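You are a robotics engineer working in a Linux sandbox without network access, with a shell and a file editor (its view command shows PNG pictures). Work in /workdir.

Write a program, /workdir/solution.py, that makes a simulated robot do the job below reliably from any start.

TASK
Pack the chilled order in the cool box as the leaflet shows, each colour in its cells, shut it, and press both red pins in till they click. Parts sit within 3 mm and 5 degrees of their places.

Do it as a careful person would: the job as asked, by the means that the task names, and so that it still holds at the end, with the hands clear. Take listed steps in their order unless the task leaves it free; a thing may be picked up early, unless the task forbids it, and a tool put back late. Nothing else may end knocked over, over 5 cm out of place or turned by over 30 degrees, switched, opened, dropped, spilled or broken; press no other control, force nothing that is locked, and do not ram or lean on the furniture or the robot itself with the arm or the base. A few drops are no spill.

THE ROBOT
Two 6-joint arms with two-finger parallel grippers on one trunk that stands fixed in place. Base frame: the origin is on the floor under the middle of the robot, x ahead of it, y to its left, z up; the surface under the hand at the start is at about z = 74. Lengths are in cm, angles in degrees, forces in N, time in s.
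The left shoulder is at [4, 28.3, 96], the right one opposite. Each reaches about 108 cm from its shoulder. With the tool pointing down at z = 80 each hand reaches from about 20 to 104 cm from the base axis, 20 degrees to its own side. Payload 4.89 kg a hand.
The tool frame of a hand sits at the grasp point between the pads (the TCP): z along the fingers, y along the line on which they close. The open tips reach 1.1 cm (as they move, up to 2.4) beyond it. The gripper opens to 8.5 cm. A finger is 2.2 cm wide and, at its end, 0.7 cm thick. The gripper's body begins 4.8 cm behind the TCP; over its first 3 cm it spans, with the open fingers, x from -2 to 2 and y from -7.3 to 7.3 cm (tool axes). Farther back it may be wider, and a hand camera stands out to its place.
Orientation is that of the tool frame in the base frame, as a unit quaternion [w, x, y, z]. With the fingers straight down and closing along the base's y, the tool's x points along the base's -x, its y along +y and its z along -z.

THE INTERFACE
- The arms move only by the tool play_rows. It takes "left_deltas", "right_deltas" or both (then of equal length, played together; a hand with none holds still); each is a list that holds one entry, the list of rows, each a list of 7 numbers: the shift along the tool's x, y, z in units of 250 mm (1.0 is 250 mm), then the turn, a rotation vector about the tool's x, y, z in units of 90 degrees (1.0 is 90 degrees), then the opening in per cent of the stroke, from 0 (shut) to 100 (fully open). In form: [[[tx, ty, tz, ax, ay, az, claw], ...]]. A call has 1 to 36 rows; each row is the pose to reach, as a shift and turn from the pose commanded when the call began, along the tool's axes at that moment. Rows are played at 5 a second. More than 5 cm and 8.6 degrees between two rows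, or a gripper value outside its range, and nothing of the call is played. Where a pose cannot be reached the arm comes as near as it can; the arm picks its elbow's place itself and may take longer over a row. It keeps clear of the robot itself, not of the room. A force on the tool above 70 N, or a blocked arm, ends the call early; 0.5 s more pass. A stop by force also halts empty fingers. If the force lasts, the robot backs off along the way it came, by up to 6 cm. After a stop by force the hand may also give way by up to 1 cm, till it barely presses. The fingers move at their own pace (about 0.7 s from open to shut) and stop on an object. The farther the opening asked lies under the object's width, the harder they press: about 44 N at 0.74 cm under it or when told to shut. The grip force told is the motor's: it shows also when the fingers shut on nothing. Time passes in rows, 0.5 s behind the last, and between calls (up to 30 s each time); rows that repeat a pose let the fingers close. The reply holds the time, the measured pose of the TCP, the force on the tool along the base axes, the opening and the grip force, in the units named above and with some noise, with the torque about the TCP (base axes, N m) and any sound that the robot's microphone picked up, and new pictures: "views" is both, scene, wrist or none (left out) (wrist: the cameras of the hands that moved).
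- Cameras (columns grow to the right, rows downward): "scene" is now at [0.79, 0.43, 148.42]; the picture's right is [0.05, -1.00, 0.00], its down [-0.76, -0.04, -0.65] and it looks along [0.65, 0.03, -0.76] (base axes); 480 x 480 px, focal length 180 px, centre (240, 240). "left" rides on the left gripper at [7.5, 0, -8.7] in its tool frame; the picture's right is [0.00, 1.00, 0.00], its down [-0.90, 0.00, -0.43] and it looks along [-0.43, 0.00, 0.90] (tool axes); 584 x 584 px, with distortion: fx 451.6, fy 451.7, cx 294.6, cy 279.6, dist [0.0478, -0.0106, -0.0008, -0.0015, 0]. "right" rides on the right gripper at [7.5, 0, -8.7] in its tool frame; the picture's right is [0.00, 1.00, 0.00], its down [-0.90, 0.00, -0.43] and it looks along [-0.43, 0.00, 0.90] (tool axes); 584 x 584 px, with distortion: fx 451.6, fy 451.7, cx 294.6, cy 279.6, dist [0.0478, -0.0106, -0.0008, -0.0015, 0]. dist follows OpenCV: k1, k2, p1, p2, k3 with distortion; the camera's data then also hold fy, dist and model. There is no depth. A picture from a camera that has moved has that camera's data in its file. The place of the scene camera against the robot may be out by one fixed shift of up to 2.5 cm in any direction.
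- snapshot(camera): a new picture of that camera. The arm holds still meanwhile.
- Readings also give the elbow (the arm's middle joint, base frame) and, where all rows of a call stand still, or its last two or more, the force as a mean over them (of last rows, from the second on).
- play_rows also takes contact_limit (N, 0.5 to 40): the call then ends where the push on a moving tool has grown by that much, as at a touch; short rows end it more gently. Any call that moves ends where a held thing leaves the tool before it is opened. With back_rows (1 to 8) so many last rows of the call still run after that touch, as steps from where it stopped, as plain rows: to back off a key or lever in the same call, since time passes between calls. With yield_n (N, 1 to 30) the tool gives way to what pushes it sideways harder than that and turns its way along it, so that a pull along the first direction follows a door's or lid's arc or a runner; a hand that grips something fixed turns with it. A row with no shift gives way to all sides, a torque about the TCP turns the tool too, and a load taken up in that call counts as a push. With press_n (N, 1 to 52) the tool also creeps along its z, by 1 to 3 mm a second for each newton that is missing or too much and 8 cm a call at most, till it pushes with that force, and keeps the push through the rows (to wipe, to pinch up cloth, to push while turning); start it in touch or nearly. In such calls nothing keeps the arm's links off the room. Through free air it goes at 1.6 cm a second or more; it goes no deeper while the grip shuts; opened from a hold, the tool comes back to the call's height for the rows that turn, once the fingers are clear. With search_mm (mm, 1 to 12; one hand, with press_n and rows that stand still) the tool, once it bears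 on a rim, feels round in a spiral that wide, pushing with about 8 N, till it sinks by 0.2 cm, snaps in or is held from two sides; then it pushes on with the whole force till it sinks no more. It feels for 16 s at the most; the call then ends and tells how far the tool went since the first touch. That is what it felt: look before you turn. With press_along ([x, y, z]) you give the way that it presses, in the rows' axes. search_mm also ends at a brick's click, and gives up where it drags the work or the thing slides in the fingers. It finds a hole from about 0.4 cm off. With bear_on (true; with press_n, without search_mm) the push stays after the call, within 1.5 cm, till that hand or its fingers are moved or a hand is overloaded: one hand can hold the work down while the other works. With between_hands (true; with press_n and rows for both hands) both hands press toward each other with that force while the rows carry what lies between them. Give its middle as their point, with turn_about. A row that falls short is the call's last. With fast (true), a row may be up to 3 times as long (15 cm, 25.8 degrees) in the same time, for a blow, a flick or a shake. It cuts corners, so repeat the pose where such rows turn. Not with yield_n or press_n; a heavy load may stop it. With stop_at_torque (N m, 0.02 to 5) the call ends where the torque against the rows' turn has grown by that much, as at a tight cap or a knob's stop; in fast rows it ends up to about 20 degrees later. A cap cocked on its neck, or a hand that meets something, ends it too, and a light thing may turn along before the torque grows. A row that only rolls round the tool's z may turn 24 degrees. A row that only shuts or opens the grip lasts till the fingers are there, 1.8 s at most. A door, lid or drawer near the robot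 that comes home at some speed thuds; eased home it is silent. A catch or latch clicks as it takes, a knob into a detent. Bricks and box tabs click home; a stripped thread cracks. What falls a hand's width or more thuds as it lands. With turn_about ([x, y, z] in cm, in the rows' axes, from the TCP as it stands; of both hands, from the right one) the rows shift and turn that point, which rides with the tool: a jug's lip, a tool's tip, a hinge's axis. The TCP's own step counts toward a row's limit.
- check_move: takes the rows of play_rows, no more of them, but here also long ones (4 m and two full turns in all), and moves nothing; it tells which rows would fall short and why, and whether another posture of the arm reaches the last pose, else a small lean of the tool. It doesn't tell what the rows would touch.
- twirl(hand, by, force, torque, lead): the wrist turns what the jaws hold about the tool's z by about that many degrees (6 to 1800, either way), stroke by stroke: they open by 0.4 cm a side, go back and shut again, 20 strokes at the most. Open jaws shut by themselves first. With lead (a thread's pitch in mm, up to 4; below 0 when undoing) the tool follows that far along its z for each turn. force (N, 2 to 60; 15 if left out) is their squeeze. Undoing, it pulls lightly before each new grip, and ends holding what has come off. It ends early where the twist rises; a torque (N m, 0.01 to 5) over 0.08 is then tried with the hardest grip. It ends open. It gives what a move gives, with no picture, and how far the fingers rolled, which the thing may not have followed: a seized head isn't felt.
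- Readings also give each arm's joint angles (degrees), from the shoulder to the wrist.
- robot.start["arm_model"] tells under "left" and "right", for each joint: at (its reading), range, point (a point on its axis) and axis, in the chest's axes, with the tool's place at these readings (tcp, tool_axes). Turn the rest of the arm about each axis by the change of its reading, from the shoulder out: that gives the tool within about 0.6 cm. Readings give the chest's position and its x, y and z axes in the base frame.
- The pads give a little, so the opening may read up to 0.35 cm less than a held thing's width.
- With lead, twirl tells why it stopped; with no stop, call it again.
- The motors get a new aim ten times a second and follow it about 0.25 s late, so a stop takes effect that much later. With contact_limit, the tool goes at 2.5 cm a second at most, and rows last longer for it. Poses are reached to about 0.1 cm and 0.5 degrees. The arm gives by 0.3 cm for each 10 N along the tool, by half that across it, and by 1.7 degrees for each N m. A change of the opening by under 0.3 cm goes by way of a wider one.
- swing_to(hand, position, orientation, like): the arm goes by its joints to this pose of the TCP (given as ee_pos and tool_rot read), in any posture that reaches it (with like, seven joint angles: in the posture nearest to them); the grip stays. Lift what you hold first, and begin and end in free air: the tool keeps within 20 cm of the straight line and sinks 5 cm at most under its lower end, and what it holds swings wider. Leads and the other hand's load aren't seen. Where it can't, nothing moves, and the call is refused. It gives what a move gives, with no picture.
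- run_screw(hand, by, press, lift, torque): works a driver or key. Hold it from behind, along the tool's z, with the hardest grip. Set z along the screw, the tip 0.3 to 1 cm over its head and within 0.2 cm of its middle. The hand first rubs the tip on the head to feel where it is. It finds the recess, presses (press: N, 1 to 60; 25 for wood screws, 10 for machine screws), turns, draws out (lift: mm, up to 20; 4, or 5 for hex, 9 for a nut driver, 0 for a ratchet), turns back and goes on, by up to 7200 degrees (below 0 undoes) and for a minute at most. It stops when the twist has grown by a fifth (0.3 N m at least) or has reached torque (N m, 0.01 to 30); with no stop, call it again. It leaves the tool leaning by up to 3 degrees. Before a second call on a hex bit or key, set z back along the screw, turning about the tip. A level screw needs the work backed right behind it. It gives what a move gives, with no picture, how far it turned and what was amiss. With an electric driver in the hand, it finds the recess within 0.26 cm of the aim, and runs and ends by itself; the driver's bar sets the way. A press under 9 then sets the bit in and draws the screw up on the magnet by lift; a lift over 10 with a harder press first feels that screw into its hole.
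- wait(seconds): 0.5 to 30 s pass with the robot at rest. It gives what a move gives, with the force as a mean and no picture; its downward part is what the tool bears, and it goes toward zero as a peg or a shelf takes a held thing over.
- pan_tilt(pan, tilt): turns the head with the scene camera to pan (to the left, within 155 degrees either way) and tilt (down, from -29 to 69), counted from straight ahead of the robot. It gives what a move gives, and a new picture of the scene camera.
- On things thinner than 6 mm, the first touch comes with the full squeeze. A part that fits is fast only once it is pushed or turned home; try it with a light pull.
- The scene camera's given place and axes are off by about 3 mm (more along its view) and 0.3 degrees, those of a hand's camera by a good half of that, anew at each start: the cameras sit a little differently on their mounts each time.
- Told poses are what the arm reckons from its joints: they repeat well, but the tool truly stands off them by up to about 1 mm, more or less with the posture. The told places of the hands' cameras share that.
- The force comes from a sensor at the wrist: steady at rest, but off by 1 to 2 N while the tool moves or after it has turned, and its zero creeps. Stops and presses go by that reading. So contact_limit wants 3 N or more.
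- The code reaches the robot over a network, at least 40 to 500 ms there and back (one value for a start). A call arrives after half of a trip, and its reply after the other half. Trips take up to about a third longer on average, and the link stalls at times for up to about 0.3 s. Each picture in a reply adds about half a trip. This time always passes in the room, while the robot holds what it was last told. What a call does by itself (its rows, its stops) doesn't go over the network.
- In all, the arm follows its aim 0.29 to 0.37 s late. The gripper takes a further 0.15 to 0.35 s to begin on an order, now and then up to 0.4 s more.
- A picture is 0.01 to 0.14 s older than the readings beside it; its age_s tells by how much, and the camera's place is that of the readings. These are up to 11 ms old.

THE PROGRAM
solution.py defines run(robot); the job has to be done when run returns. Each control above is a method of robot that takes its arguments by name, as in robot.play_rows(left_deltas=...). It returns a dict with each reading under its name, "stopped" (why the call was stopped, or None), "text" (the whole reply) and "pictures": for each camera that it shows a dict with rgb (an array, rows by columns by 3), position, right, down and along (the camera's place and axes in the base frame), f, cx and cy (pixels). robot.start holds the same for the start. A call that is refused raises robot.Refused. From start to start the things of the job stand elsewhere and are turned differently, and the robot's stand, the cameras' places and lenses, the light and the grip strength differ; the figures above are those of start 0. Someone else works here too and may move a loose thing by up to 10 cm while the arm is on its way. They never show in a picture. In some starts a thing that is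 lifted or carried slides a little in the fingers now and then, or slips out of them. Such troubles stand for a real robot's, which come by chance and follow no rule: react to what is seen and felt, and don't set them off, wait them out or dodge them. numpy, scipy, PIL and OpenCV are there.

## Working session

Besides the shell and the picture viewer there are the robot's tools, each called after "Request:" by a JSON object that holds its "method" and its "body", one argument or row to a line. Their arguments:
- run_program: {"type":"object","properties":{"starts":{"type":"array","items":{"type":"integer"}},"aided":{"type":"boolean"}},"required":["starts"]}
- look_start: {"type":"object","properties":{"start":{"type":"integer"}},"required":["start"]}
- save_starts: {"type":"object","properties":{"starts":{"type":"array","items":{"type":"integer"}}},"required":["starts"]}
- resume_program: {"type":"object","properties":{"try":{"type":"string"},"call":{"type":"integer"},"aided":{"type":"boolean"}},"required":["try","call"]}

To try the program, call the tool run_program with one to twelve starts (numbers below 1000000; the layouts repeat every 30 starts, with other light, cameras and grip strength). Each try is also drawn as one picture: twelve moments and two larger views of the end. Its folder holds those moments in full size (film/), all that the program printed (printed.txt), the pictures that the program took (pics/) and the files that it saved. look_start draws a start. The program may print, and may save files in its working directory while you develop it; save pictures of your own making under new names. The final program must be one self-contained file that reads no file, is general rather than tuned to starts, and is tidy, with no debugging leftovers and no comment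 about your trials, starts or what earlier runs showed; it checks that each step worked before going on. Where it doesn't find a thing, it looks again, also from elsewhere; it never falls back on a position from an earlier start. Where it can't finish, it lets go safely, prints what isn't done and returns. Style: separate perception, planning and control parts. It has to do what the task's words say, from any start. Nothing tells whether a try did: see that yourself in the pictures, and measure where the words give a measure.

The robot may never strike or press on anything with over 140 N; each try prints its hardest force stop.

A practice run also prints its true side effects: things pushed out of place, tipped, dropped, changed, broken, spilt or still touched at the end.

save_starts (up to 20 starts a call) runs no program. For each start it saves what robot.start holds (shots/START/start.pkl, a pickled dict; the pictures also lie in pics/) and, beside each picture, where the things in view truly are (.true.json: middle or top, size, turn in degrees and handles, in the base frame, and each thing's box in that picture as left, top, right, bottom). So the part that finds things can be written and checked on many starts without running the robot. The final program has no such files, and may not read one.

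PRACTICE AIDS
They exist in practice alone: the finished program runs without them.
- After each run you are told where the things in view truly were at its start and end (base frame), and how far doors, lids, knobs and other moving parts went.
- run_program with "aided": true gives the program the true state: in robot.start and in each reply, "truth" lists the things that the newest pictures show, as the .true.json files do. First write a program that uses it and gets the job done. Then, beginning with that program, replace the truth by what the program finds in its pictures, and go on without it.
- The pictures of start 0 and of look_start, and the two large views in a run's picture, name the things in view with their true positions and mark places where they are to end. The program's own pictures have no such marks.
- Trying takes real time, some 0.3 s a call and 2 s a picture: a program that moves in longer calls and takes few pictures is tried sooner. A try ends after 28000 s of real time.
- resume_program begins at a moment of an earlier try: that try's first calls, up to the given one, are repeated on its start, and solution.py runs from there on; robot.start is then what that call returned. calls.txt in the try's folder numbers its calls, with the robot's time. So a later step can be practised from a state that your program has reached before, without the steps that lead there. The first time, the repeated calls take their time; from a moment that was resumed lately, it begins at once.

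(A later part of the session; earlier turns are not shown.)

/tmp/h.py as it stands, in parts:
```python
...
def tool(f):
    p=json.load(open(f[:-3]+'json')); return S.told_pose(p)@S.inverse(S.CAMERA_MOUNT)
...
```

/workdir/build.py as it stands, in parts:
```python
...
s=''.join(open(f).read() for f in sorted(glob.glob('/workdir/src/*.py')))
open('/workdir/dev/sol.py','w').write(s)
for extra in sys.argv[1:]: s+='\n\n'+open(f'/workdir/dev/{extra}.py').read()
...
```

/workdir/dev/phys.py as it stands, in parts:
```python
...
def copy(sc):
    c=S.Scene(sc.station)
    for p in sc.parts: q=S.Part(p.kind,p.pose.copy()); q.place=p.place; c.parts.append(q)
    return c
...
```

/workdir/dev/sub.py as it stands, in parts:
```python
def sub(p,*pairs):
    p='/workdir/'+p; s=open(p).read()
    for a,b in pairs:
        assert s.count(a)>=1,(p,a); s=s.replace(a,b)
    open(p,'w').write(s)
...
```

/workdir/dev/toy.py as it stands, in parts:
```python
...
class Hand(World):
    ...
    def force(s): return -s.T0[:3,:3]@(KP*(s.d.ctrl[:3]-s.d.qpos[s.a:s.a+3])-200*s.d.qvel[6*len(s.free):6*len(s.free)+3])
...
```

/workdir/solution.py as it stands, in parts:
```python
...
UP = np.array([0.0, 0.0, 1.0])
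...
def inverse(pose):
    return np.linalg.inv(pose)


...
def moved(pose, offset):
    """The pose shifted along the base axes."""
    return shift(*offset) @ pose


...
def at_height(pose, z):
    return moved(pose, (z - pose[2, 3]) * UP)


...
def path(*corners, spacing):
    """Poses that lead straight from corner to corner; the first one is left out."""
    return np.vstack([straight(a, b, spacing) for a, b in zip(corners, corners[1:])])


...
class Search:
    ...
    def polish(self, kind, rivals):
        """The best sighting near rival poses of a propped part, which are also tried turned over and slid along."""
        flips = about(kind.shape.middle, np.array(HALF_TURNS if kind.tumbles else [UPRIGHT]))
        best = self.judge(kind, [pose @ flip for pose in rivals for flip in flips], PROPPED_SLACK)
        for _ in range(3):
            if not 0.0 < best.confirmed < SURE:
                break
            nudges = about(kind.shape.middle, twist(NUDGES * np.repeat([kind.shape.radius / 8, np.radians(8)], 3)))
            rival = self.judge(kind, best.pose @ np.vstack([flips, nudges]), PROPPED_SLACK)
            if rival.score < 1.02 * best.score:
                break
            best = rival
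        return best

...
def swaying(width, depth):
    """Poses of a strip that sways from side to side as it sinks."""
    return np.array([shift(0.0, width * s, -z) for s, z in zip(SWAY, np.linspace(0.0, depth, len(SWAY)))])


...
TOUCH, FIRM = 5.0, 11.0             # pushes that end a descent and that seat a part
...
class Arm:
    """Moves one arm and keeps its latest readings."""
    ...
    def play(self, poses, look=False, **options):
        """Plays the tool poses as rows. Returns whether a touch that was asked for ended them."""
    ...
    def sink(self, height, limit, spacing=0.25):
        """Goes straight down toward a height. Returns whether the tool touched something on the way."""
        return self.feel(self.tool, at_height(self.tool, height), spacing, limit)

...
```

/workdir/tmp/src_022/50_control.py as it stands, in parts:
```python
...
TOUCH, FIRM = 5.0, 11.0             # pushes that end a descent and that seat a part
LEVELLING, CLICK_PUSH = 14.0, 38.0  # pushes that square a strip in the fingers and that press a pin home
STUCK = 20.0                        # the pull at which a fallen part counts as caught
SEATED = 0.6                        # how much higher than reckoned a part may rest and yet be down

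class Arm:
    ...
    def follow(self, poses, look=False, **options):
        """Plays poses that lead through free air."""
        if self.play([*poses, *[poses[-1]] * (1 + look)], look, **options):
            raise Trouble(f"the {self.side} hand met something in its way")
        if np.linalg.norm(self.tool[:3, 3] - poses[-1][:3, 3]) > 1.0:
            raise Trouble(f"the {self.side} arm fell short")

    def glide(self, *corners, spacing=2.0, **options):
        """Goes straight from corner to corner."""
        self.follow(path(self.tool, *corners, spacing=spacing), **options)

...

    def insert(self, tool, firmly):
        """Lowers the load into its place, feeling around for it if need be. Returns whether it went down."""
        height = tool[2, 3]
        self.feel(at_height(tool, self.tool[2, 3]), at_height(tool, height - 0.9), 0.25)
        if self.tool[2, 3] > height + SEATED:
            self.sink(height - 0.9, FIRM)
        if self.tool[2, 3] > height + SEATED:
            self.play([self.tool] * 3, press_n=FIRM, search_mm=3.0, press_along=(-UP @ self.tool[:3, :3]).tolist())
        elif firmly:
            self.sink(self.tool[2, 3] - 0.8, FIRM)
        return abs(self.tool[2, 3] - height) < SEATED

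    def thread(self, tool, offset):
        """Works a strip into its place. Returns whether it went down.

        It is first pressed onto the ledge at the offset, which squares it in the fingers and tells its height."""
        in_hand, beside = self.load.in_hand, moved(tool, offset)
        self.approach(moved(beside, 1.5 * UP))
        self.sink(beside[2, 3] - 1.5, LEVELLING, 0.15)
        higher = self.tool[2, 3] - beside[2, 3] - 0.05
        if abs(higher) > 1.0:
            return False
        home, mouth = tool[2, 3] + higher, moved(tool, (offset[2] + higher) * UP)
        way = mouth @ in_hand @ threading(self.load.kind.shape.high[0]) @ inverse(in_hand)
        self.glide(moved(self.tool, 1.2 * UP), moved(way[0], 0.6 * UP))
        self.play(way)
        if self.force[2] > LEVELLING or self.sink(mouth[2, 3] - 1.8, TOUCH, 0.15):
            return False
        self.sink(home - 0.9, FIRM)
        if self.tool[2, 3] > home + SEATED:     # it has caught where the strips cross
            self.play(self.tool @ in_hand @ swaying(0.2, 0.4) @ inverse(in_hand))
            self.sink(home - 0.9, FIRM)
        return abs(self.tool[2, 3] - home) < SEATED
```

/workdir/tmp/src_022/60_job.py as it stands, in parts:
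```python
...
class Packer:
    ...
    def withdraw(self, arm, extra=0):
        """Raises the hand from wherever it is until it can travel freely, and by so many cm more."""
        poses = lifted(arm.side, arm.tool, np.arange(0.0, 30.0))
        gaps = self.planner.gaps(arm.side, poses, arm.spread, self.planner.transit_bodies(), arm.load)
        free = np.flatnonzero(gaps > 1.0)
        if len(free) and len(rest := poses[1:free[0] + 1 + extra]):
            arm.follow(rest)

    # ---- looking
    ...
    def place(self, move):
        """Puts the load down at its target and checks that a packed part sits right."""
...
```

View /tmp/y.png

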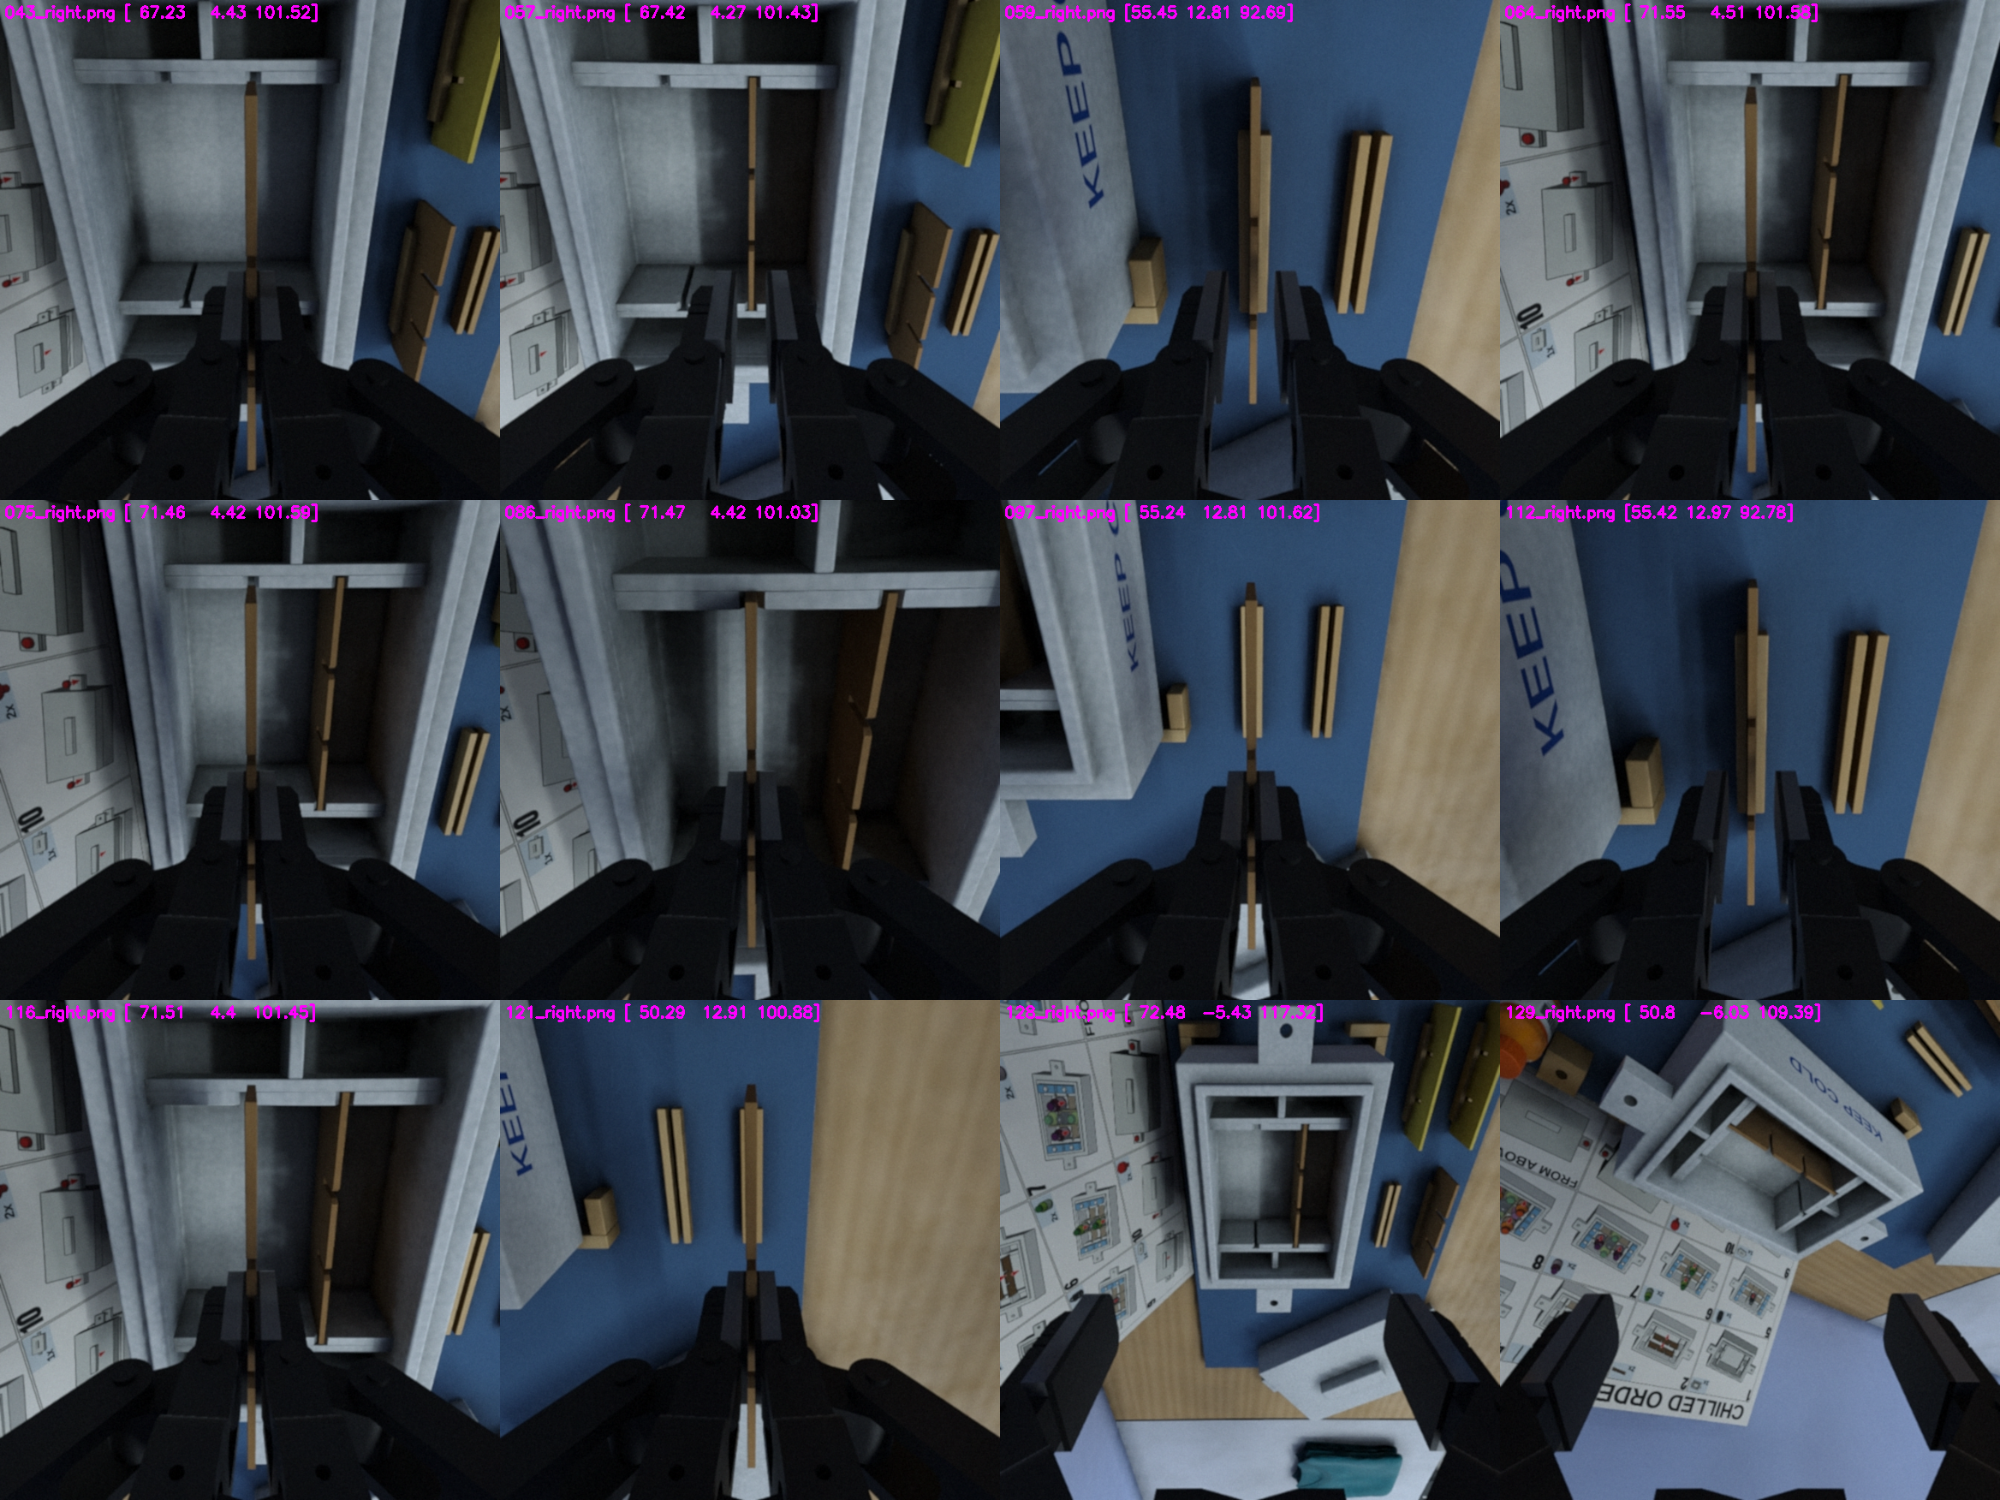

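```bash
cd /workdir; cp tmp/solution_022.py solution.py; cat >> solution.py <<'E'


def run(robot):
    arm = Arm(robot, "right")
    arm.opening = 0.0
    def say(tag):
        print(tag, arm.tool[:3, 3].round(2), arm.force.round(1), arm.reply["right_ft_torque"], arm.width, arm.reply.get("stopped"), flush=True)
    say("start")
    arm.play([arm.tool] * 2, look=True); say("still")
    z0 = arm.tool[2, 3]; T = arm.tool.copy()
    for d in (0.3, 0.6, 0.9, 1.2, 1.5):
        arm.play([at_height(T, z0 - d)] * 3); say(f"down {d}")
        if arm.force[2] > 16:
            break
    arm.play([arm.tool] * 2, look=True); say("still")
    arm.opening = 1.2
    arm.play([arm.tool] * 4, look=True); say("open")
    arm.opening = 0.0
    arm.play([arm.tool] * 4, look=True); say("shut")
    arm.sink(z0 - 5.5, FIRM); say("sink")
    arm.play([arm.tool] * 2, look=True); say("still")
E
grep -n "^WALL_Z\|^FLOOR_Z\|^SWAY\|WALL_Z.*=\|FLOOR_Z.*=\|^BROWN\|^YELLOW\|^LIP_Z" src/*.py | head
```

```text
src/20_models.py:5:TABLE_Z, BOARD_Z, FLOOR_Z, LID_Z = 74.0, 75.2, 76.8, 82.8
src/20_models.py:6:WALL_Z, RIM_Z, LIP_Z = 81.75, 82.7, 83.5       # of the box's rounded edges, as they look
src/20_models.py:104:BROWN = grid_strip("brown strip", "brown", 13.25, (2.5, 5.0))
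src/20_models.py:105:YELLOW = grid_strip("yellow strip", "yellow", 12.15, (0.0, 2.5))
src/40_planning.py:16:SWAY = np.sin(np.arange(18) * np.pi / 3)
```

Request:
{"method": "resume_program", "body": {
  "try": "022_start51",
  "call": 52
}}

```text
start 51: the program ran to its end; ended at 205 s after 11 calls; force stops 0; side effects: cb long0 is still touched; picture: runs/023_start51/film.png
truly, at the start (base frame, cm): cool box lid middle [56.9, 46.6, 78.8], turned -145.0 degrees; ice block middle [51.8, -8.5, 79.7], turned -90.0 degrees; ice block middle [38.6, -30.3, 76.8], turned 101.0 degrees; ice block middle [48.2, -17.9, 79.7], turned 173.0 degrees; ice block middle [49.2, -40.8, 76.8], turned -4.0 degrees; brown grid strip middle [55.3, 20.5, 77.7], turned -90.0 degrees; yellow grid strip middle [55.3, 4.0, 77.7], turned -90.0 degrees; brown grid strip middle [50.3, 20.5, 77.7], turned -90.0 degrees; yellow grid strip middle [50.3, 4.0, 77.7], turned -90.0 degrees; carrot juice bottle middle [73.8, -9.0, 79.6], turned 93.0 degrees; kale juice bottle middle [87.6, -18.5, 75.8], turned -90.0 degrees; carrot juice bottle middle [63.9, -21.8, 79.6], turned 88.0 degrees; beet juice bottle middle [75.5, -22.2, 79.6], turned 170.0 degrees; temperature logger middle [39.9, -10.2, 75.7], turned -90.0 degrees; beet juice bottle middle [72.6, -39.7, 75.8], turned -3.0 degrees; carrot juice bottle middle [57.9, -39.7, 75.8], turned 178.0 degrees
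truly, at the end (base frame, cm): cool box lid middle [56.9, 46.6, 78.8], turned -145.0 degrees; ice block middle [51.8, -8.5, 79.7], turned -90.0 degrees; ice block middle [48.2, -17.9, 79.7], turned 173.0 degrees; brown grid strip middle [71.4, 12.1, 79.3], turned -90.0 degrees; yellow grid strip middle [55.3, 4.0, 77.7], turned -90.0 degrees; brown grid strip middle [67.2, 12.1, 79.3], turned -90.0 degrees; yellow grid strip middle [50.3, 4.0, 77.7], turned -90.0 degrees; carrot juice bottle middle [73.8, -9.0, 79.6], turned 93.0 degrees; temperature logger middle [39.9, -10.2, 75.7], turned -90.0 degrees; carrot juice bottle middle [40.6, 3.1, 75.8], turned 88.0 degrees; small cool box middle [69.3, 12.1, 79.4], turned -90.0 degrees; cool box board middle [63.3, 10.0, 76.1], turned -90.0 degrees; cool box leaflet middle [90.3, 10.0, 87.3], turned -90.0 degrees
start [71.43 12.08 86.72] [ 0.2 -7.6  3. ] [-0.11, 0.05, 0.02] 0.29 None
still [71.43 12.08 86.67] [ 0.1 -7.2  2.8] [-0.19, 0.02, 0.0] 0.29 None
down 0.3 [71.45 12.07 86.43] [-0.1 -8.7  3.7] [-0.12, 0.09, 0.03] 0.29 None
down 0.6 [71.43 12.07 86.04] [-0.8 -8.6  4.6] [-0.08, -0.02, 0.04] 0.29 None
down 0.9 [71.43 12.06 85.79] [-0.7 -9.5  4.9] [-0.03, 0.02, 0.04] 0.29 None
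down 1.2 [71.44 12.04 85.53] [ -0.6 -10.9   6. ] [0.14, 0.08, 0.06] 0.29 None
down 1.5 [71.42 11.99 85.4 ] [ -0.8 -14.    9. ] [0.12, 0.12, 0.06] 0.32 None
still [71.41 11.99 85.39] [ -0.7 -13.8   9.3] [0.08, 0.13, 0.06] 0.32 None
open [71.4  11.97 85.4 ] [ 0.1 -0.8 -0.6] [0.11, 0.01, -0.01] 1.19 None
shut [71.4  11.97 85.4 ] [-0.1 -0.6 -0.4] [0.1, 0.0, 0.0] 0.0 None
sink [71.39 12.41 84.2 ] [0.3 0.1 1.2] [0.0, 0.04, 0.01] 0.0 stopped in row 8 (right hand): the force on the tool changed by as much as was asked; the commanded pose now lies on the row's line, as far along as the tool got
still [71.4  12.42 84.21] [ 0.  -0.2  0.3] [0.05, 0.0, 0.01] 0.0 None
```

```bash
cd /workdir; . dev/env.sh; python3 - <<'E'
import sys; sys.path.insert(0,'/workdir/dev')
from sub import *
sub('src/60_job.py',("            arm.follow(rest)\n","            arm.glide(*rest)\n"))
sub('src/50_control.py',
("SEATED = 0.6 ","BINDING, GIVE = 3.0, 0.015          # the push at which a part binds, and the cm that the arm gives per newton\nSEATED = 0.6 "),
("""    def insert(self, tool, firmly):""",'''    def relax(self):
        """Gives way to a sideways push, so that the load does not bind."""
        for _ in range(2):
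            if np.linalg.norm(self.force[:2]) > BINDING:
                self.play([moved(self.tool, GIVE * self.force * (1, 1, 0))] * 3)

    def is_wedged(self):
        """Pulls lightly on the load to tell whether lifting it would lift the box too."""
        self.relax()
        self.play([moved(self.tool, 0.7 * UP)] * 3)
        return self.force[2] < -BINDING

    def insert(self, tool, firmly):'''),
('''        """Works a strip into its place. Returns whether it went down.
''','''        """Works a strip into its place. Returns whether it is down, or so far in that it is to slide down by itself.
'''),
('''        if self.force[2] > LEVELLING or self.sink(mouth[2, 3] - 1.8, TOUCH, 0.15):
            return False
        self.sink(home - 0.9, FIRM)
        if self.tool[2, 3] > home + SEATED:     # it has caught where the strips cross
            self.play(self.tool @ in_hand @ swaying(0.2, 0.4) @ inverse(in_hand))
            self.sink(home - 0.9, FIRM)
        return abs(self.tool[2, 3] - home) < SEATED
''','''        self.relax()
        if self.force[2] > LEVELLING or self.sink(mouth[2, 3] - 1.8, TOUCH, 0.15):
            return self.is_wedged()
        self.relax()
        self.sink(home - 0.9, FIRM)
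        if self.tool[2, 3] > home + SEATED:     # it has caught where the strips cross
            self.relax()
            self.play(self.tool @ in_hand @ swaying(0.2, 0.4) @ inverse(in_hand))
            self.sink(home - 0.9, FIRM)
        return abs(self.tool[2, 3] - home) < SEATED or self.is_wedged()
'''))
E
grep -n "^def path" -A14 src/*.py; grep -n "^def straight" -A10 src/*.py; python3 build.py; cp solution.py tmp/solution_024.py; cat >> solution.py <<'E'


def run(robot):
    arm = Arm(robot, "right")
    arm.opening = 0.0
    def say(tag):
        print(tag, arm.tool[:3, 3].round(2), arm.force.round(1), arm.reply["right_ft_torque"], arm.width, (arm.reply.get("stopped") or "")[:20], flush=True)
    say("start")
    z0 = arm.tool[2, 3]
    arm.relax(); say("relax")
    arm.sink(z0 - 1.0, TOUCH, 0.15); say("sink1")
    arm.relax(); say("relax")
    arm.sink(z0 - 5.0, FIRM); say("sink2")
    print(arm.is_wedged()); say("pull")
    for k in range(5):
        arm.play([moved(arm.tool, UP)] * 2); say("up")
    arm.play([arm.tool] * 2, look=True); say("still")
E
```

```text
src/10_geometry.py:94:def path(*corners, spacing):
src/10_geometry.py-95-    """Poses that lead straight from corner to corner; the first one is left out."""
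src/10_geometry.py-96-    return np.vstack([straight(a, b, spacing) for a, b in zip(corners, corners[1:])])
src/10_geometry.py-97-
src/10_geometry.py-98-
src/10_geometry.py-99-class Piece:
src/10_geometry.py-100-    """A convex piece of one colour (tone)."""
src/10_geometry.py-101-
src/10_geometry.py-102-    def __init__(self, points, tone):
src/10_geometry.py-103-        points = np.unique(np.round(points, 6), axis=0)
src/10_geometry.py-104-        hull = ConvexHull(points)
src/10_geometry.py-105-        self.tone = tone
src/10_geometry.py-106-        self.corners = points[hull.vertices]
src/10_geometry.py-107-        self.planes = np.unique(hull.equations.round(5) + 0.0, axis=0)
src/10_geometry.py-108-        self.facets = points[hull.simplices]
src/10_geometry.py:87:def straight(start, end, spacing=4.0, turn_spacing=7.0):
src/10_geometry.py-88-    """Evenly spaced poses on the straight way from start (left out) to end."""
src/10_geometry.py-89-    step = step_of(inverse(start) @ end)
src/10_geometry.py-90-    count = int(max(np.linalg.norm(step[:3]) / spacing, np.degrees(np.linalg.norm(step[3:])) / turn_spacing)) + 1
src/10_geometry.py-91-    return np.array([start @ twist(step * k / count) for k in range(1, count + 1)])
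src/10_geometry.py-92-
src/10_geometry.py-93-
src/10_geometry.py-94-def path(*corners, spacing):
src/10_geometry.py-95-    """Poses that lead straight from corner to corner; the first one is left out."""
src/10_geometry.py-96-    return np.vstack([straight(a, b, spacing) for a, b in zip(corners, corners[1:])])
src/10_geometry.py-97-
```

Request:
{"method": "resume_program", "body": {
  "try": "022_start51",
  "call": 52
}}

```text
start 51: the program ran to its end; ended at 207 s after 13 calls; force stops 0; side effects: cb long0 is still touched; picture: runs/024_start51/film.png
truly, at the start (base frame, cm): cool box lid middle [56.9, 46.6, 78.8], turned -145.0 degrees; ice block middle [51.8, -8.5, 79.7], turned -90.0 degrees; ice block middle [38.6, -30.3, 76.8], turned 101.0 degrees; ice block middle [48.2, -17.9, 79.7], turned 173.0 degrees; ice block middle [49.2, -40.8, 76.8], turned -4.0 degrees; brown grid strip middle [55.3, 20.5, 77.7], turned -90.0 degrees; yellow grid strip middle [55.3, 4.0, 77.7], turned -90.0 degrees; brown grid strip middle [50.3, 20.5, 77.7], turned -90.0 degrees; yellow grid strip middle [50.3, 4.0, 77.7], turned -90.0 degrees; carrot juice bottle middle [73.8, -9.0, 79.6], turned 93.0 degrees; kale juice bottle middle [87.6, -18.5, 75.8], turned -90.0 degrees; carrot juice bottle middle [63.9, -21.8, 79.6], turned 88.0 degrees; beet juice bottle middle [75.5, -22.2, 79.6], turned 170.0 degrees; temperature logger middle [39.9, -10.2, 75.7], turned -90.0 degrees; beet juice bottle middle [72.6, -39.7, 75.8], turned -3.0 degrees; carrot juice bottle middle [57.9, -39.7, 75.8], turned 178.0 degrees
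truly, at the end (base frame, cm): cool box lid middle [56.9, 46.6, 78.8], turned -145.0 degrees; ice block middle [51.8, -8.5, 79.7], turned -90.0 degrees; ice block middle [38.6, -30.3, 76.8], turned 101.0 degrees; ice block middle [48.2, -17.9, 79.7], turned 173.0 degrees; brown grid strip middle [71.4, 12.1, 84.9], turned -90.0 degrees; yellow grid strip middle [55.3, 4.0, 77.7], turned -90.0 degrees; brown grid strip middle [67.2, 12.1, 79.3], turned -90.0 degrees; yellow grid strip middle [50.3, 4.0, 77.7], turned -90.0 degrees; carrot juice bottle middle [73.8, -9.0, 79.6], turned 93.0 degrees; kale juice bottle middle [87.6, -18.5, 75.8], turned -90.0 degrees; temperature logger middle [39.9, -10.2, 75.7], turned -90.0 degrees; carrot juice bottle middle [40.6, 3.1, 75.8], turned 88.0 degrees; small cool box middle [69.3, 12.1, 79.4], turned -90.0 degrees; cool box board middle [63.3, 10.0, 76.1], turned -90.0 degrees; cool box leaflet middle [90.3, 10.0, 87.3], turned -90.0 degrees
start [71.43 12.08 86.72] [ 0.2 -7.6  3. ] [-0.11, 0.05, 0.02] 0.29 
relax [71.44 12.03 86.55] [ 0.  -4.8  1.5] [-0.09, 0.02, 0.01] 0.29 
sink1 [71.47 11.99 85.91] [-0.9 -7.   3.8] [0.0, -0.03, 0.04] 0.29 
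relax [71.39 11.95 85.7 ] [ 0.3 -1.   0.4] [0.04, 0.02, -0.01] 0.29 
sink2 [71.39 11.93 82.89] [-0.1 -0.5  0.3] [0.08, -0.09, -0.01] 0.29 stopped in row 17 (r
False
pull [71.41 11.94 83.57] [-0.3 -0.1 -0.7] [0.01, -0.05, 0.0] 0.29 
up [71.38 11.93 84.59] [-0.5 -0.2 -0.1] [0.03, -0.07, 0.0] 0.29 
up [71.4  11.94 85.55] [ 0.  -0.1 -0.8] [0.03, -0.06, 0.01] 0.29 
up [71.38 11.93 86.56] [-0.1 -0.1 -0.7] [0.01, -0.01, -0.01] 0.29 
up [71.4  11.94 87.62] [-0.2  0.  -0.9] [0.0, -0.03, 0.0] 0.29 
up [71.36 11.91 88.52] [-0.2 -0.1 -0.7] [0.01, -0.04, -0.01] 0.29 
still [71.36 11.91 88.53] [-0.7  0.2 -0.4] [-0.02, -0.1, -0.02] 0.29
```

```bash
cd /workdir; . dev/env.sh; python3 - <<'E'
import sys; sys.path.insert(0,'/workdir/dev')
from sub import *
sub('src/50_control.py',('''        for _ in range(2):
            if np.linalg.norm(self.force[:2]) > BINDING:''','''        for _ in range(3):
            if np.linalg.norm(self.force[:2]) > BINDING:'''))
E
python3 build.py; cp solution.py tmp/solution_025.py; rm -rf tmp/src_025; cp -r src tmp/src_025; python3 -c "import solution; print('ok')"; grep -c "^def run" solution.py; awk 'length>120' solution.py | wc -l; diff tmp/solution_022.py solution.py
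```

```text
ok
1
0
1891a1892
> BINDING, GIVE = 3.0, 0.015          # the push at which a part binds, and the cm that the arm gives per newton
2006a2008,2019
>     def relax(self):
>         """Gives way to a sideways push, so that the load does not bind."""
>         for _ in range(3):
>             if np.linalg.norm(self.force[:2]) > BINDING:
>                 self.play([moved(self.tool, GIVE * self.force * (1, 1, 0))] * 3)
> 
>     def is_wedged(self):
>         """Pulls lightly on the load to tell whether lifting it would lift the box too."""
>         self.relax()
>         self.play([moved(self.tool, 0.7 * UP)] * 3)
>         return self.force[2] < -BINDING
> 
2020c2033
<         """Works a strip into its place. Returns whether it went down.
---
>         """Works a strip into its place. Returns whether it is down, or so far in that it is to slide down by itself.
2032a2046
>         self.relax()
2034c2048,2049
<             return False
---
>             return self.is_wedged()
>         self.relax()
2036a2052
>             self.relax()
2039c2055
<         return abs(self.tool[2, 3] - home) < SEATED
---
>         return abs(self.tool[2, 3] - home) < SEATED or self.is_wedged()
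2113c2129
<             arm.follow(rest)
---
>             arm.glide(*rest)
```

Request:
{"method": "run_program", "body": {
  "starts": [75,81,52,53,54,55,56,57,58,59]
}}

```text
start 75: the program ran to its end; ended at 1004 s after 303 calls; force stops 0; side effects: none; picture: runs/025_start75/film.png
truly, at the start (base frame, cm): cool box lid middle [62.3, 39.0, 78.8], turned -168.0 degrees; ice block middle [47.6, 9.1, 78.5], turned -139.0 degrees; ice block middle [64.1, -30.0, 79.7], turned 146.0 degrees; ice block middle [72.4, -38.9, 78.5], turned 95.0 degrees; ice block middle [58.5, -38.8, 78.5], turned 80.0 degrees; brown grid strip middle [60.3, 15.5, 77.7], turned -90.0 degrees; yellow grid strip middle [60.3, -1.0, 77.7], turned -90.0 degrees; brown grid strip middle [55.3, 15.5, 77.7], turned -90.0 degrees; yellow grid strip middle [55.3, -1.0, 77.7], turned -90.0 degrees; carrot juice bottle middle [81.4, -40.9, 78.4], turned 98.0 degrees; kale juice bottle middle [44.4, -3.3, 75.8], turned 90.0 degrees; carrot juice bottle middle [43.6, -23.1, 75.8], turned -89.0 degrees; beet juice bottle middle [79.1, -34.9, 79.6], turned -24.0 degrees; temperature logger middle [63.0, -22.8, 79.5], turned -75.0 degrees; beet juice bottle middle [75.8, -27.5, 79.6], turned -77.0 degrees; carrot juice bottle middle [48.4, -30.1, 78.4], turned 13.0 degrees
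truly, at the end (base frame, cm): cool box lid middle [74.3, 7.0, 86.4], turned 90.0 degrees; seal pin middle [74.2, -6.8, 83.5], turned -147.0 degrees; seal pin middle [74.3, 20.8, 83.5], turned -135.0 degrees
The order is packed, the lid is on and both pins are home.

start 81: the program ran to its end; ended at 1257 s after 365 calls; force stops 0; side effects: none; picture: runs/025_start81/film.png
truly, at the start (base frame, cm): cool box lid middle [56.9, 46.6, 78.8], turned -145.0 degrees; ice block middle [51.8, -8.5, 79.7], turned -90.0 degrees; ice block middle [38.6, -30.3, 76.8], turned 101.0 degrees; ice block middle [48.2, -17.9, 79.7], turned 173.0 degrees; ice block middle [49.2, -40.8, 76.8], turned -4.0 degrees; brown grid strip middle [55.3, 20.5, 77.7], turned -90.0 degrees; yellow grid strip middle [55.3, 4.0, 77.7], turned -90.0 degrees; brown grid strip middle [50.3, 20.5, 77.7], turned -90.0 degrees; yellow grid strip middle [50.3, 4.0, 77.7], turned -90.0 degrees; carrot juice bottle middle [73.8, -9.0, 79.6], turned 93.0 degrees; kale juice bottle middle [87.6, -18.5, 75.8], turned -90.0 degrees; carrot juice bottle middle [63.9, -21.8, 79.6], turned 88.0 degrees; beet juice bottle middle [75.5, -22.2, 79.6], turned 170.0 degrees; temperature logger middle [39.9, -10.2, 75.7], turned -90.0 degrees; beet juice bottle middle [72.6, -39.7, 75.8], turned -3.0 degrees; carrot juice bottle middle [57.9, -39.7, 75.8], turned 178.0 degrees
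truly, at the end (base frame, cm): cool box lid middle [69.2, 12.0, 86.4], turned 90.0 degrees; seal pin middle [69.2, 25.9, 83.5], turned -116.0 degrees; labelled carton middle [18.0, -65.0, 94.5], turned 178.0 degrees
The order is packed, the lid is on and both pins are home.

start 52: the program ran to its end; ended at 1021 s after 319 calls; force stops 0; side effects: none; picture: runs/025_start52/film.png
truly, at the start (base frame, cm): cool box lid middle [67.0, 40.8, 78.8], turned -9.0 degrees; ice block middle [49.8, 12.8, 75.0], turned 109.0 degrees; ice block middle [53.2, -31.1, 78.5], turned 64.0 degrees; ice block middle [57.1, 2.4, 79.7], turned 174.0 degrees; ice block middle [52.3, -24.3, 78.5], turned -46.0 degrees; brown grid strip middle [65.3, 20.5, 77.7], turned -90.0 degrees; yellow grid strip middle [65.3, 4.0, 77.7], turned -90.0 degrees; brown grid strip middle [60.3, 20.5, 77.7], turned -90.0 degrees; yellow grid strip middle [60.3, 4.0, 77.7], turned -90.0 degrees; carrot juice bottle middle [95.8, -26.2, 78.4], turned -85.0 degrees; kale juice bottle middle [87.0, -19.1, 79.6], turned -178.0 degrees; carrot juice bottle middle [71.0, -14.6, 79.6], turned 95.0 degrees; beet juice bottle middle [96.0, -18.3, 78.4], turned 36.0 degrees; temperature logger middle [76.3, -15.1, 79.5], turned -92.0 degrees; beet juice bottle middle [60.4, -39.7, 75.8], turned -1.0 degrees; carrot juice bottle middle [75.1, -8.2, 79.6], turned 65.0 degrees
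truly, at the end (base frame, cm): cool box lid middle [79.3, 11.9, 86.4], turned -90.0 degrees; seal pin middle [79.4, -1.9, 83.5], turned 18.0 degrees; seal pin middle [79.3, 25.7, 83.5], turned -100.0 degrees; labelled carton middle [28.0, -65.0, 94.5], turned 178.0 degrees
The order is packed, the lid is on and both pins are home.

start 53: the program ran to its end; ended at 1455 s after 435 calls; force stops 0; side effects: none; picture: runs/025_start53/film.png
truly, at the start (base frame, cm): cool box lid middle [67.4, 44.1, 78.8], turned 81.0 degrees; ice block middle [68.1, -36.1, 79.7], turned -63.0 degrees; ice block middle [65.9, -25.5, 79.7], turned -155.0 degrees; ice block middle [81.1, -28.3, 79.7], turned 95.0 degrees; ice block middle [47.3, -25.5, 78.5], turned -63.0 degrees; brown grid strip middle [60.3, 15.5, 77.7], turned -90.0 degrees; yellow grid strip middle [60.3, -1.0, 77.7], turned -90.0 degrees; brown grid strip middle [55.3, 15.5, 77.7], turned -90.0 degrees; yellow grid strip middle [55.3, -1.0, 77.7], turned -90.0 degrees; carrot juice bottle middle [43.9, -3.0, 75.8], turned -93.0 degrees; kale juice bottle middle [91.8, -26.6, 78.4], turned 176.0 degrees; carrot juice bottle middle [49.4, -31.2, 78.4], turned -75.0 degrees; beet juice bottle middle [73.9, -12.6, 79.6], turned -79.0 degrees; temperature logger middle [65.9, -41.5, 78.3], turned -3.0 degrees; beet juice bottle middle [56.3, -39.4, 78.4], turned 173.0 degrees; carrot juice bottle middle [76.0, -36.2, 79.6], turned 69.0 degrees
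truly, at the end (base frame, cm): cool box lid middle [74.4, 6.9, 86.4], turned -90.0 degrees; seal pin middle [74.3, -6.9, 83.5], turned 113.0 degrees; seal pin middle [74.4, 20.7, 83.5], turned 160.0 degrees
Looking again, as the brown strip slipped out of the fingers.
Looking again, as the yellow strip slipped out of the fingers.
Looking again, as the yellow strip has moved.
Looking again, as the yellow strip is not where it was.
Looking again, as the temperature logger slipped out of the fingers.
Looking again, as the carrot juice slipped out of the fingers.
The order is packed, the lid is on and both pins are home.

start 54: the program ran to its end; ended at 1066 s after 318 calls; force stops 0; side effects: none; picture: runs/025_start54/film.png
truly, at the start (base frame, cm): cool box lid middle [82.6, 39.8, 78.8], turned -164.0 degrees; ice block middle [57.3, 7.0, 78.5], turned 49.0 degrees; ice block middle [57.8, -18.5, 78.5], turned -102.0 degrees; ice block middle [87.7, -40.1, 78.5], turned 169.0 degrees; ice block middle [61.4, -39.3, 78.5], turned 61.0 degrees; brown grid strip middle [70.3, 15.5, 77.7], turned -90.0 degrees; yellow grid strip middle [70.3, -1.0, 77.7], turned -90.0 degrees; brown grid strip middle [65.3, 15.5, 77.7], turned -90.0 degrees; yellow grid strip middle [65.3, -1.0, 77.7], turned -90.0 degrees; carrot juice bottle middle [74.3, -29.4, 79.6], turned -13.0 degrees; kale juice bottle middle [99.6, -28.6, 78.4], turned 114.0 degrees; carrot juice bottle middle [69.9, -22.8, 79.6], turned -132.0 degrees; beet juice bottle middle [62.9, -30.6, 79.6], turned -56.0 degrees; temperature logger middle [56.7, -31.0, 78.3], turned 151.0 degrees; beet juice bottle middle [80.9, -39.5, 78.4], turned 141.0 degrees; carrot juice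 bottle middle [91.6, -14.5, 79.6], turned -168.0 degrees
truly, at the end (base frame, cm): cool box lid middle [84.3, 7.0, 86.4], turned 90.0 degrees; seal pin middle [84.3, 20.8, 83.5], turned -26.0 degrees; seal pin middle [84.4, -6.8, 83.5], turned -69.0 degrees
The order is packed, the lid is on and both pins are home.

start 55: the program ran to its end; ended at 1379 s after 378 calls; force stops 0; side effects: none; picture: runs/025_start55/film.png
truly, at the start (base frame, cm): cool box lid middle [64.4, 40.5, 78.8], turned 20.0 degrees; ice block middle [48.1, -19.4, 78.5], turned -137.0 degrees; ice block middle [51.7, -31.2, 79.7], turned 93.0 degrees; ice block middle [49.4, -37.4, 78.5], turned 3.0 degrees; ice block middle [65.4, -33.9, 79.7], turned -45.0 degrees; brown grid strip middle [60.3, 15.5, 77.7], turned -90.0 degrees; yellow grid strip middle [60.3, -1.0, 77.7], turned -90.0 degrees; brown grid strip middle [55.3, 15.5, 77.7], turned -90.0 degrees; yellow grid strip middle [55.3, -1.0, 77.7], turned -90.0 degrees; carrot juice bottle middle [87.1, -35.3, 78.4], turned 60.0 degrees; kale juice bottle middle [74.2, -23.2, 79.6], turned -161.0 degrees; carrot juice bottle middle [44.8, -1.2, 75.8], turned 87.0 degrees; beet juice bottle middle [89.8, -28.5, 78.4], turned 59.0 degrees; temperature logger middle [68.0, -25.5, 79.5], turned -134.0 degrees; beet juice bottle middle [78.6, -43.6, 75.8], turned 0.0 degrees; carrot juice bottle middle [73.4, -13.3, 79.6], turned 175.0 degrees
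truly, at the end (base frame, cm): cool box lid middle [74.3, 7.0, 86.4], turned -90.0 degrees; seal pin middle [74.2, 20.8, 83.5], turned -30.0 degrees; seal pin middle [74.3, -6.8, 83.5], turned 32.0 degrees
Looking again, as the carrot juice slipped out of the fingers.
The order is packed, the lid is on and both pins are home.

start 56: the program ran to its end; ended at 1471 s after 431 calls; force stops 0; side effects: none; picture: runs/025_start56/film.png
truly, at the start (base frame, cm): cool box lid middle [66.2, 34.4, 78.8], turned -177.0 degrees; ice block middle [39.5, -18.4, 76.8], turned -77.0 degrees; ice block middle [72.8, -27.5, 79.7], turned -85.0 degrees; ice block middle [37.5, -13.8, 75.0], turned 97.0 degrees; ice block middle [44.6, -43.6, 78.5], turned -93.0 degrees; brown grid strip middle [55.3, 10.5, 77.7], turned -90.0 degrees; yellow grid strip middle [55.3, -6.0, 77.7], turned -90.0 degrees; brown grid strip middle [50.3, 10.5, 77.7], turned -90.0 degrees; yellow grid strip middle [50.3, -6.0, 77.7], turned -90.0 degrees; carrot juice bottle middle [69.5, -43.9, 78.4], turned -121.0 degrees; kale juice bottle middle [52.3, -49.4, 75.8], turned 176.0 degrees; carrot juice bottle middle [41.3, -31.3, 78.4], turned 118.0 degrees; beet juice bottle middle [77.2, -45.2, 78.4], turned 174.0 degrees; temperature logger middle [67.2, -33.7, 79.5], turned 176.0 degrees; beet juice bottle middle [93.2, -27.6, 75.8], turned 74.0 degrees; carrot juice bottle middle [83.8, -36.6, 78.4], turned -23.0 degrees
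truly, at the end (base frame, cm): cool box lid middle [69.2, 2.0, 86.4], turned 90.0 degrees; seal pin middle [69.2, -11.7, 83.5], turned 174.0 degrees
Looking again, as the yellow strip slipped out of the fingers.
Looking again, as the yellow strip is caught.
Looking again, as the ice block slipped out of the fingers.
Looking again, as the right hand has no room.
The order is packed, the lid is on and both pins are home.

start 57: the program ran to its end; ended at 1159 s after 337 calls; force stops 0; side effects: none; picture: runs/025_start57/film.png
truly, at the start (base frame, cm): cool box lid middle [68.2, 40.0, 78.8], turned -176.0 degrees; ice block middle [52.0, -33.4, 75.0], turned -113.0 degrees; ice block middle [50.6, -22.8, 78.5], turned -73.0 degrees; ice block middle [73.6, -25.1, 79.7], turned -19.0 degrees; ice block middle [51.1, -13.3, 78.5], turned 89.0 degrees; brown grid strip middle [65.3, 15.5, 77.7], turned -90.0 degrees; yellow grid strip middle [65.3, -1.0, 77.7], turned -90.0 degrees; brown grid strip middle [60.3, 15.5, 77.7], turned -90.0 degrees; yellow grid strip middle [60.3, -1.0, 77.7], turned -90.0 degrees; carrot juice bottle middle [54.2, -43.9, 75.8], turned 177.0 degrees; kale juice bottle middle [82.2, -12.1, 79.6], turned 147.0 degrees; carrot juice bottle middle [69.6, -44.2, 75.8], turned 180.0 degrees; beet juice bottle middle [95.0, -21.2, 78.4], turned -19.0 degrees; temperature logger middle [86.5, -33.7, 79.5], turned -4.0 degrees; beet juice bottle middle [89.7, -39.2, 78.4], turned 91.0 degrees; carrot juice bottle middle [82.9, -24.8, 79.6], turned 154.0 degrees
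truly, at the end (base frame, cm): cool box lid middle [79.3, 7.1, 86.4], turned 90.0 degrees; seal pin middle [79.2, -6.8, 83.5], turned 13.0 degrees; seal pin middle [79.2, 20.8, 83.5], turned 1.0 degrees
Looking again, as the right hand has no room.
The order is packed, the lid is on and both pins are home.

start 58: the program ran to its end; ended at 1018 s after 300 calls; force stops 0; side effects: none; picture: runs/025_start58/film.png
truly, at the start (base frame, cm): cool box lid middle [61.2, 42.3, 78.8], turned -20.0 degrees; ice block middle [64.8, -21.2, 79.7], turned -109.0 degrees; ice block middle [44.0, -18.0, 76.8], turned 97.0 degrees; ice block middle [47.7, -2.1, 78.5], turned 81.0 degrees; ice block middle [83.9, -31.9, 79.7], turned 35.0 degrees; brown grid strip middle [60.3, 20.5, 77.7], turned -90.0 degrees; yellow grid strip middle [60.3, 4.0, 77.7], turned -90.0 degrees; brown grid strip middle [55.3, 20.5, 77.7], turned -90.0 degrees; yellow grid strip middle [55.3, 4.0, 77.7], turned -90.0 degrees; carrot juice bottle middle [49.0, 3.7, 78.4], turned 88.0 degrees; kale juice bottle middle [71.6, -8.3, 79.6], turned 0.0 degrees; carrot juice bottle middle [63.4, -14.6, 79.6], turned -58.0 degrees; beet juice bottle middle [78.0, -13.9, 79.6], turned -32.0 degrees; temperature logger middle [69.8, -37.7, 75.7], turned 180.0 degrees; beet juice bottle middle [54.4, -31.6, 79.6], turned -168.0 degrees; carrot juice bottle middle [62.6, -6.1, 79.6], turned -97.0 degrees
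truly, at the end (base frame, cm): cool box lid middle [74.2, 12.1, 86.4], turned -90.0 degrees; seal pin middle [74.3, 25.9, 83.5], turned -61.0 degrees
The order is packed, the lid is on and both pins are home.

start 59: the program ran to its end; ended at 1119 s after 318 calls; force stops 0; side effects: none; picture: runs/025_start59/film.png
truly, at the start (base frame, cm): cool box lid middle [73.8, 34.5, 78.8], turned 0.0 degrees; ice block middle [51.8, -15.9, 78.5], turned -165.0 degrees; ice block middle [69.1, -33.9, 79.7], turned -54.0 degrees; ice block middle [98.1, -26.6, 75.0], turned -161.0 degrees; ice block middle [47.5, -5.1, 75.0], turned -6.0 degrees; brown grid strip middle [65.3, 15.5, 77.7], turned -90.0 degrees; yellow grid strip middle [65.3, -1.0, 77.7], turned -90.0 degrees; brown grid strip middle [60.3, 15.5, 77.7], turned -90.0 degrees; yellow grid strip middle [60.3, -1.0, 77.7], turned -90.0 degrees; carrot juice bottle middle [76.5, -30.4, 79.6], turned -19.0 degrees; kale juice bottle middle [83.0, -41.7, 78.4], turned -108.0 degrees; carrot juice bottle middle [76.6, -36.6, 79.6], turned -20.0 degrees; beet juice bottle middle [82.0, -11.4, 79.6], turned 89.0 degrees; temperature logger middle [72.0, -24.5, 79.5], turned 71.0 degrees; beet juice bottle middle [69.2, -41.6, 78.4], turned -70.0 degrees; carrot juice bottle middle [81.9, -21.9, 79.6], turned 11.0 degrees
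truly, at the end (base frame, cm): cool box lid middle [79.4, 6.9, 86.4], turned -90.0 degrees; seal pin middle [79.3, 20.7, 83.5], turned -134.0 degrees; seal pin middle [79.3, -6.9, 83.5], turned -51.0 degrees
The order is packed, the lid is on and both pins are home.
```

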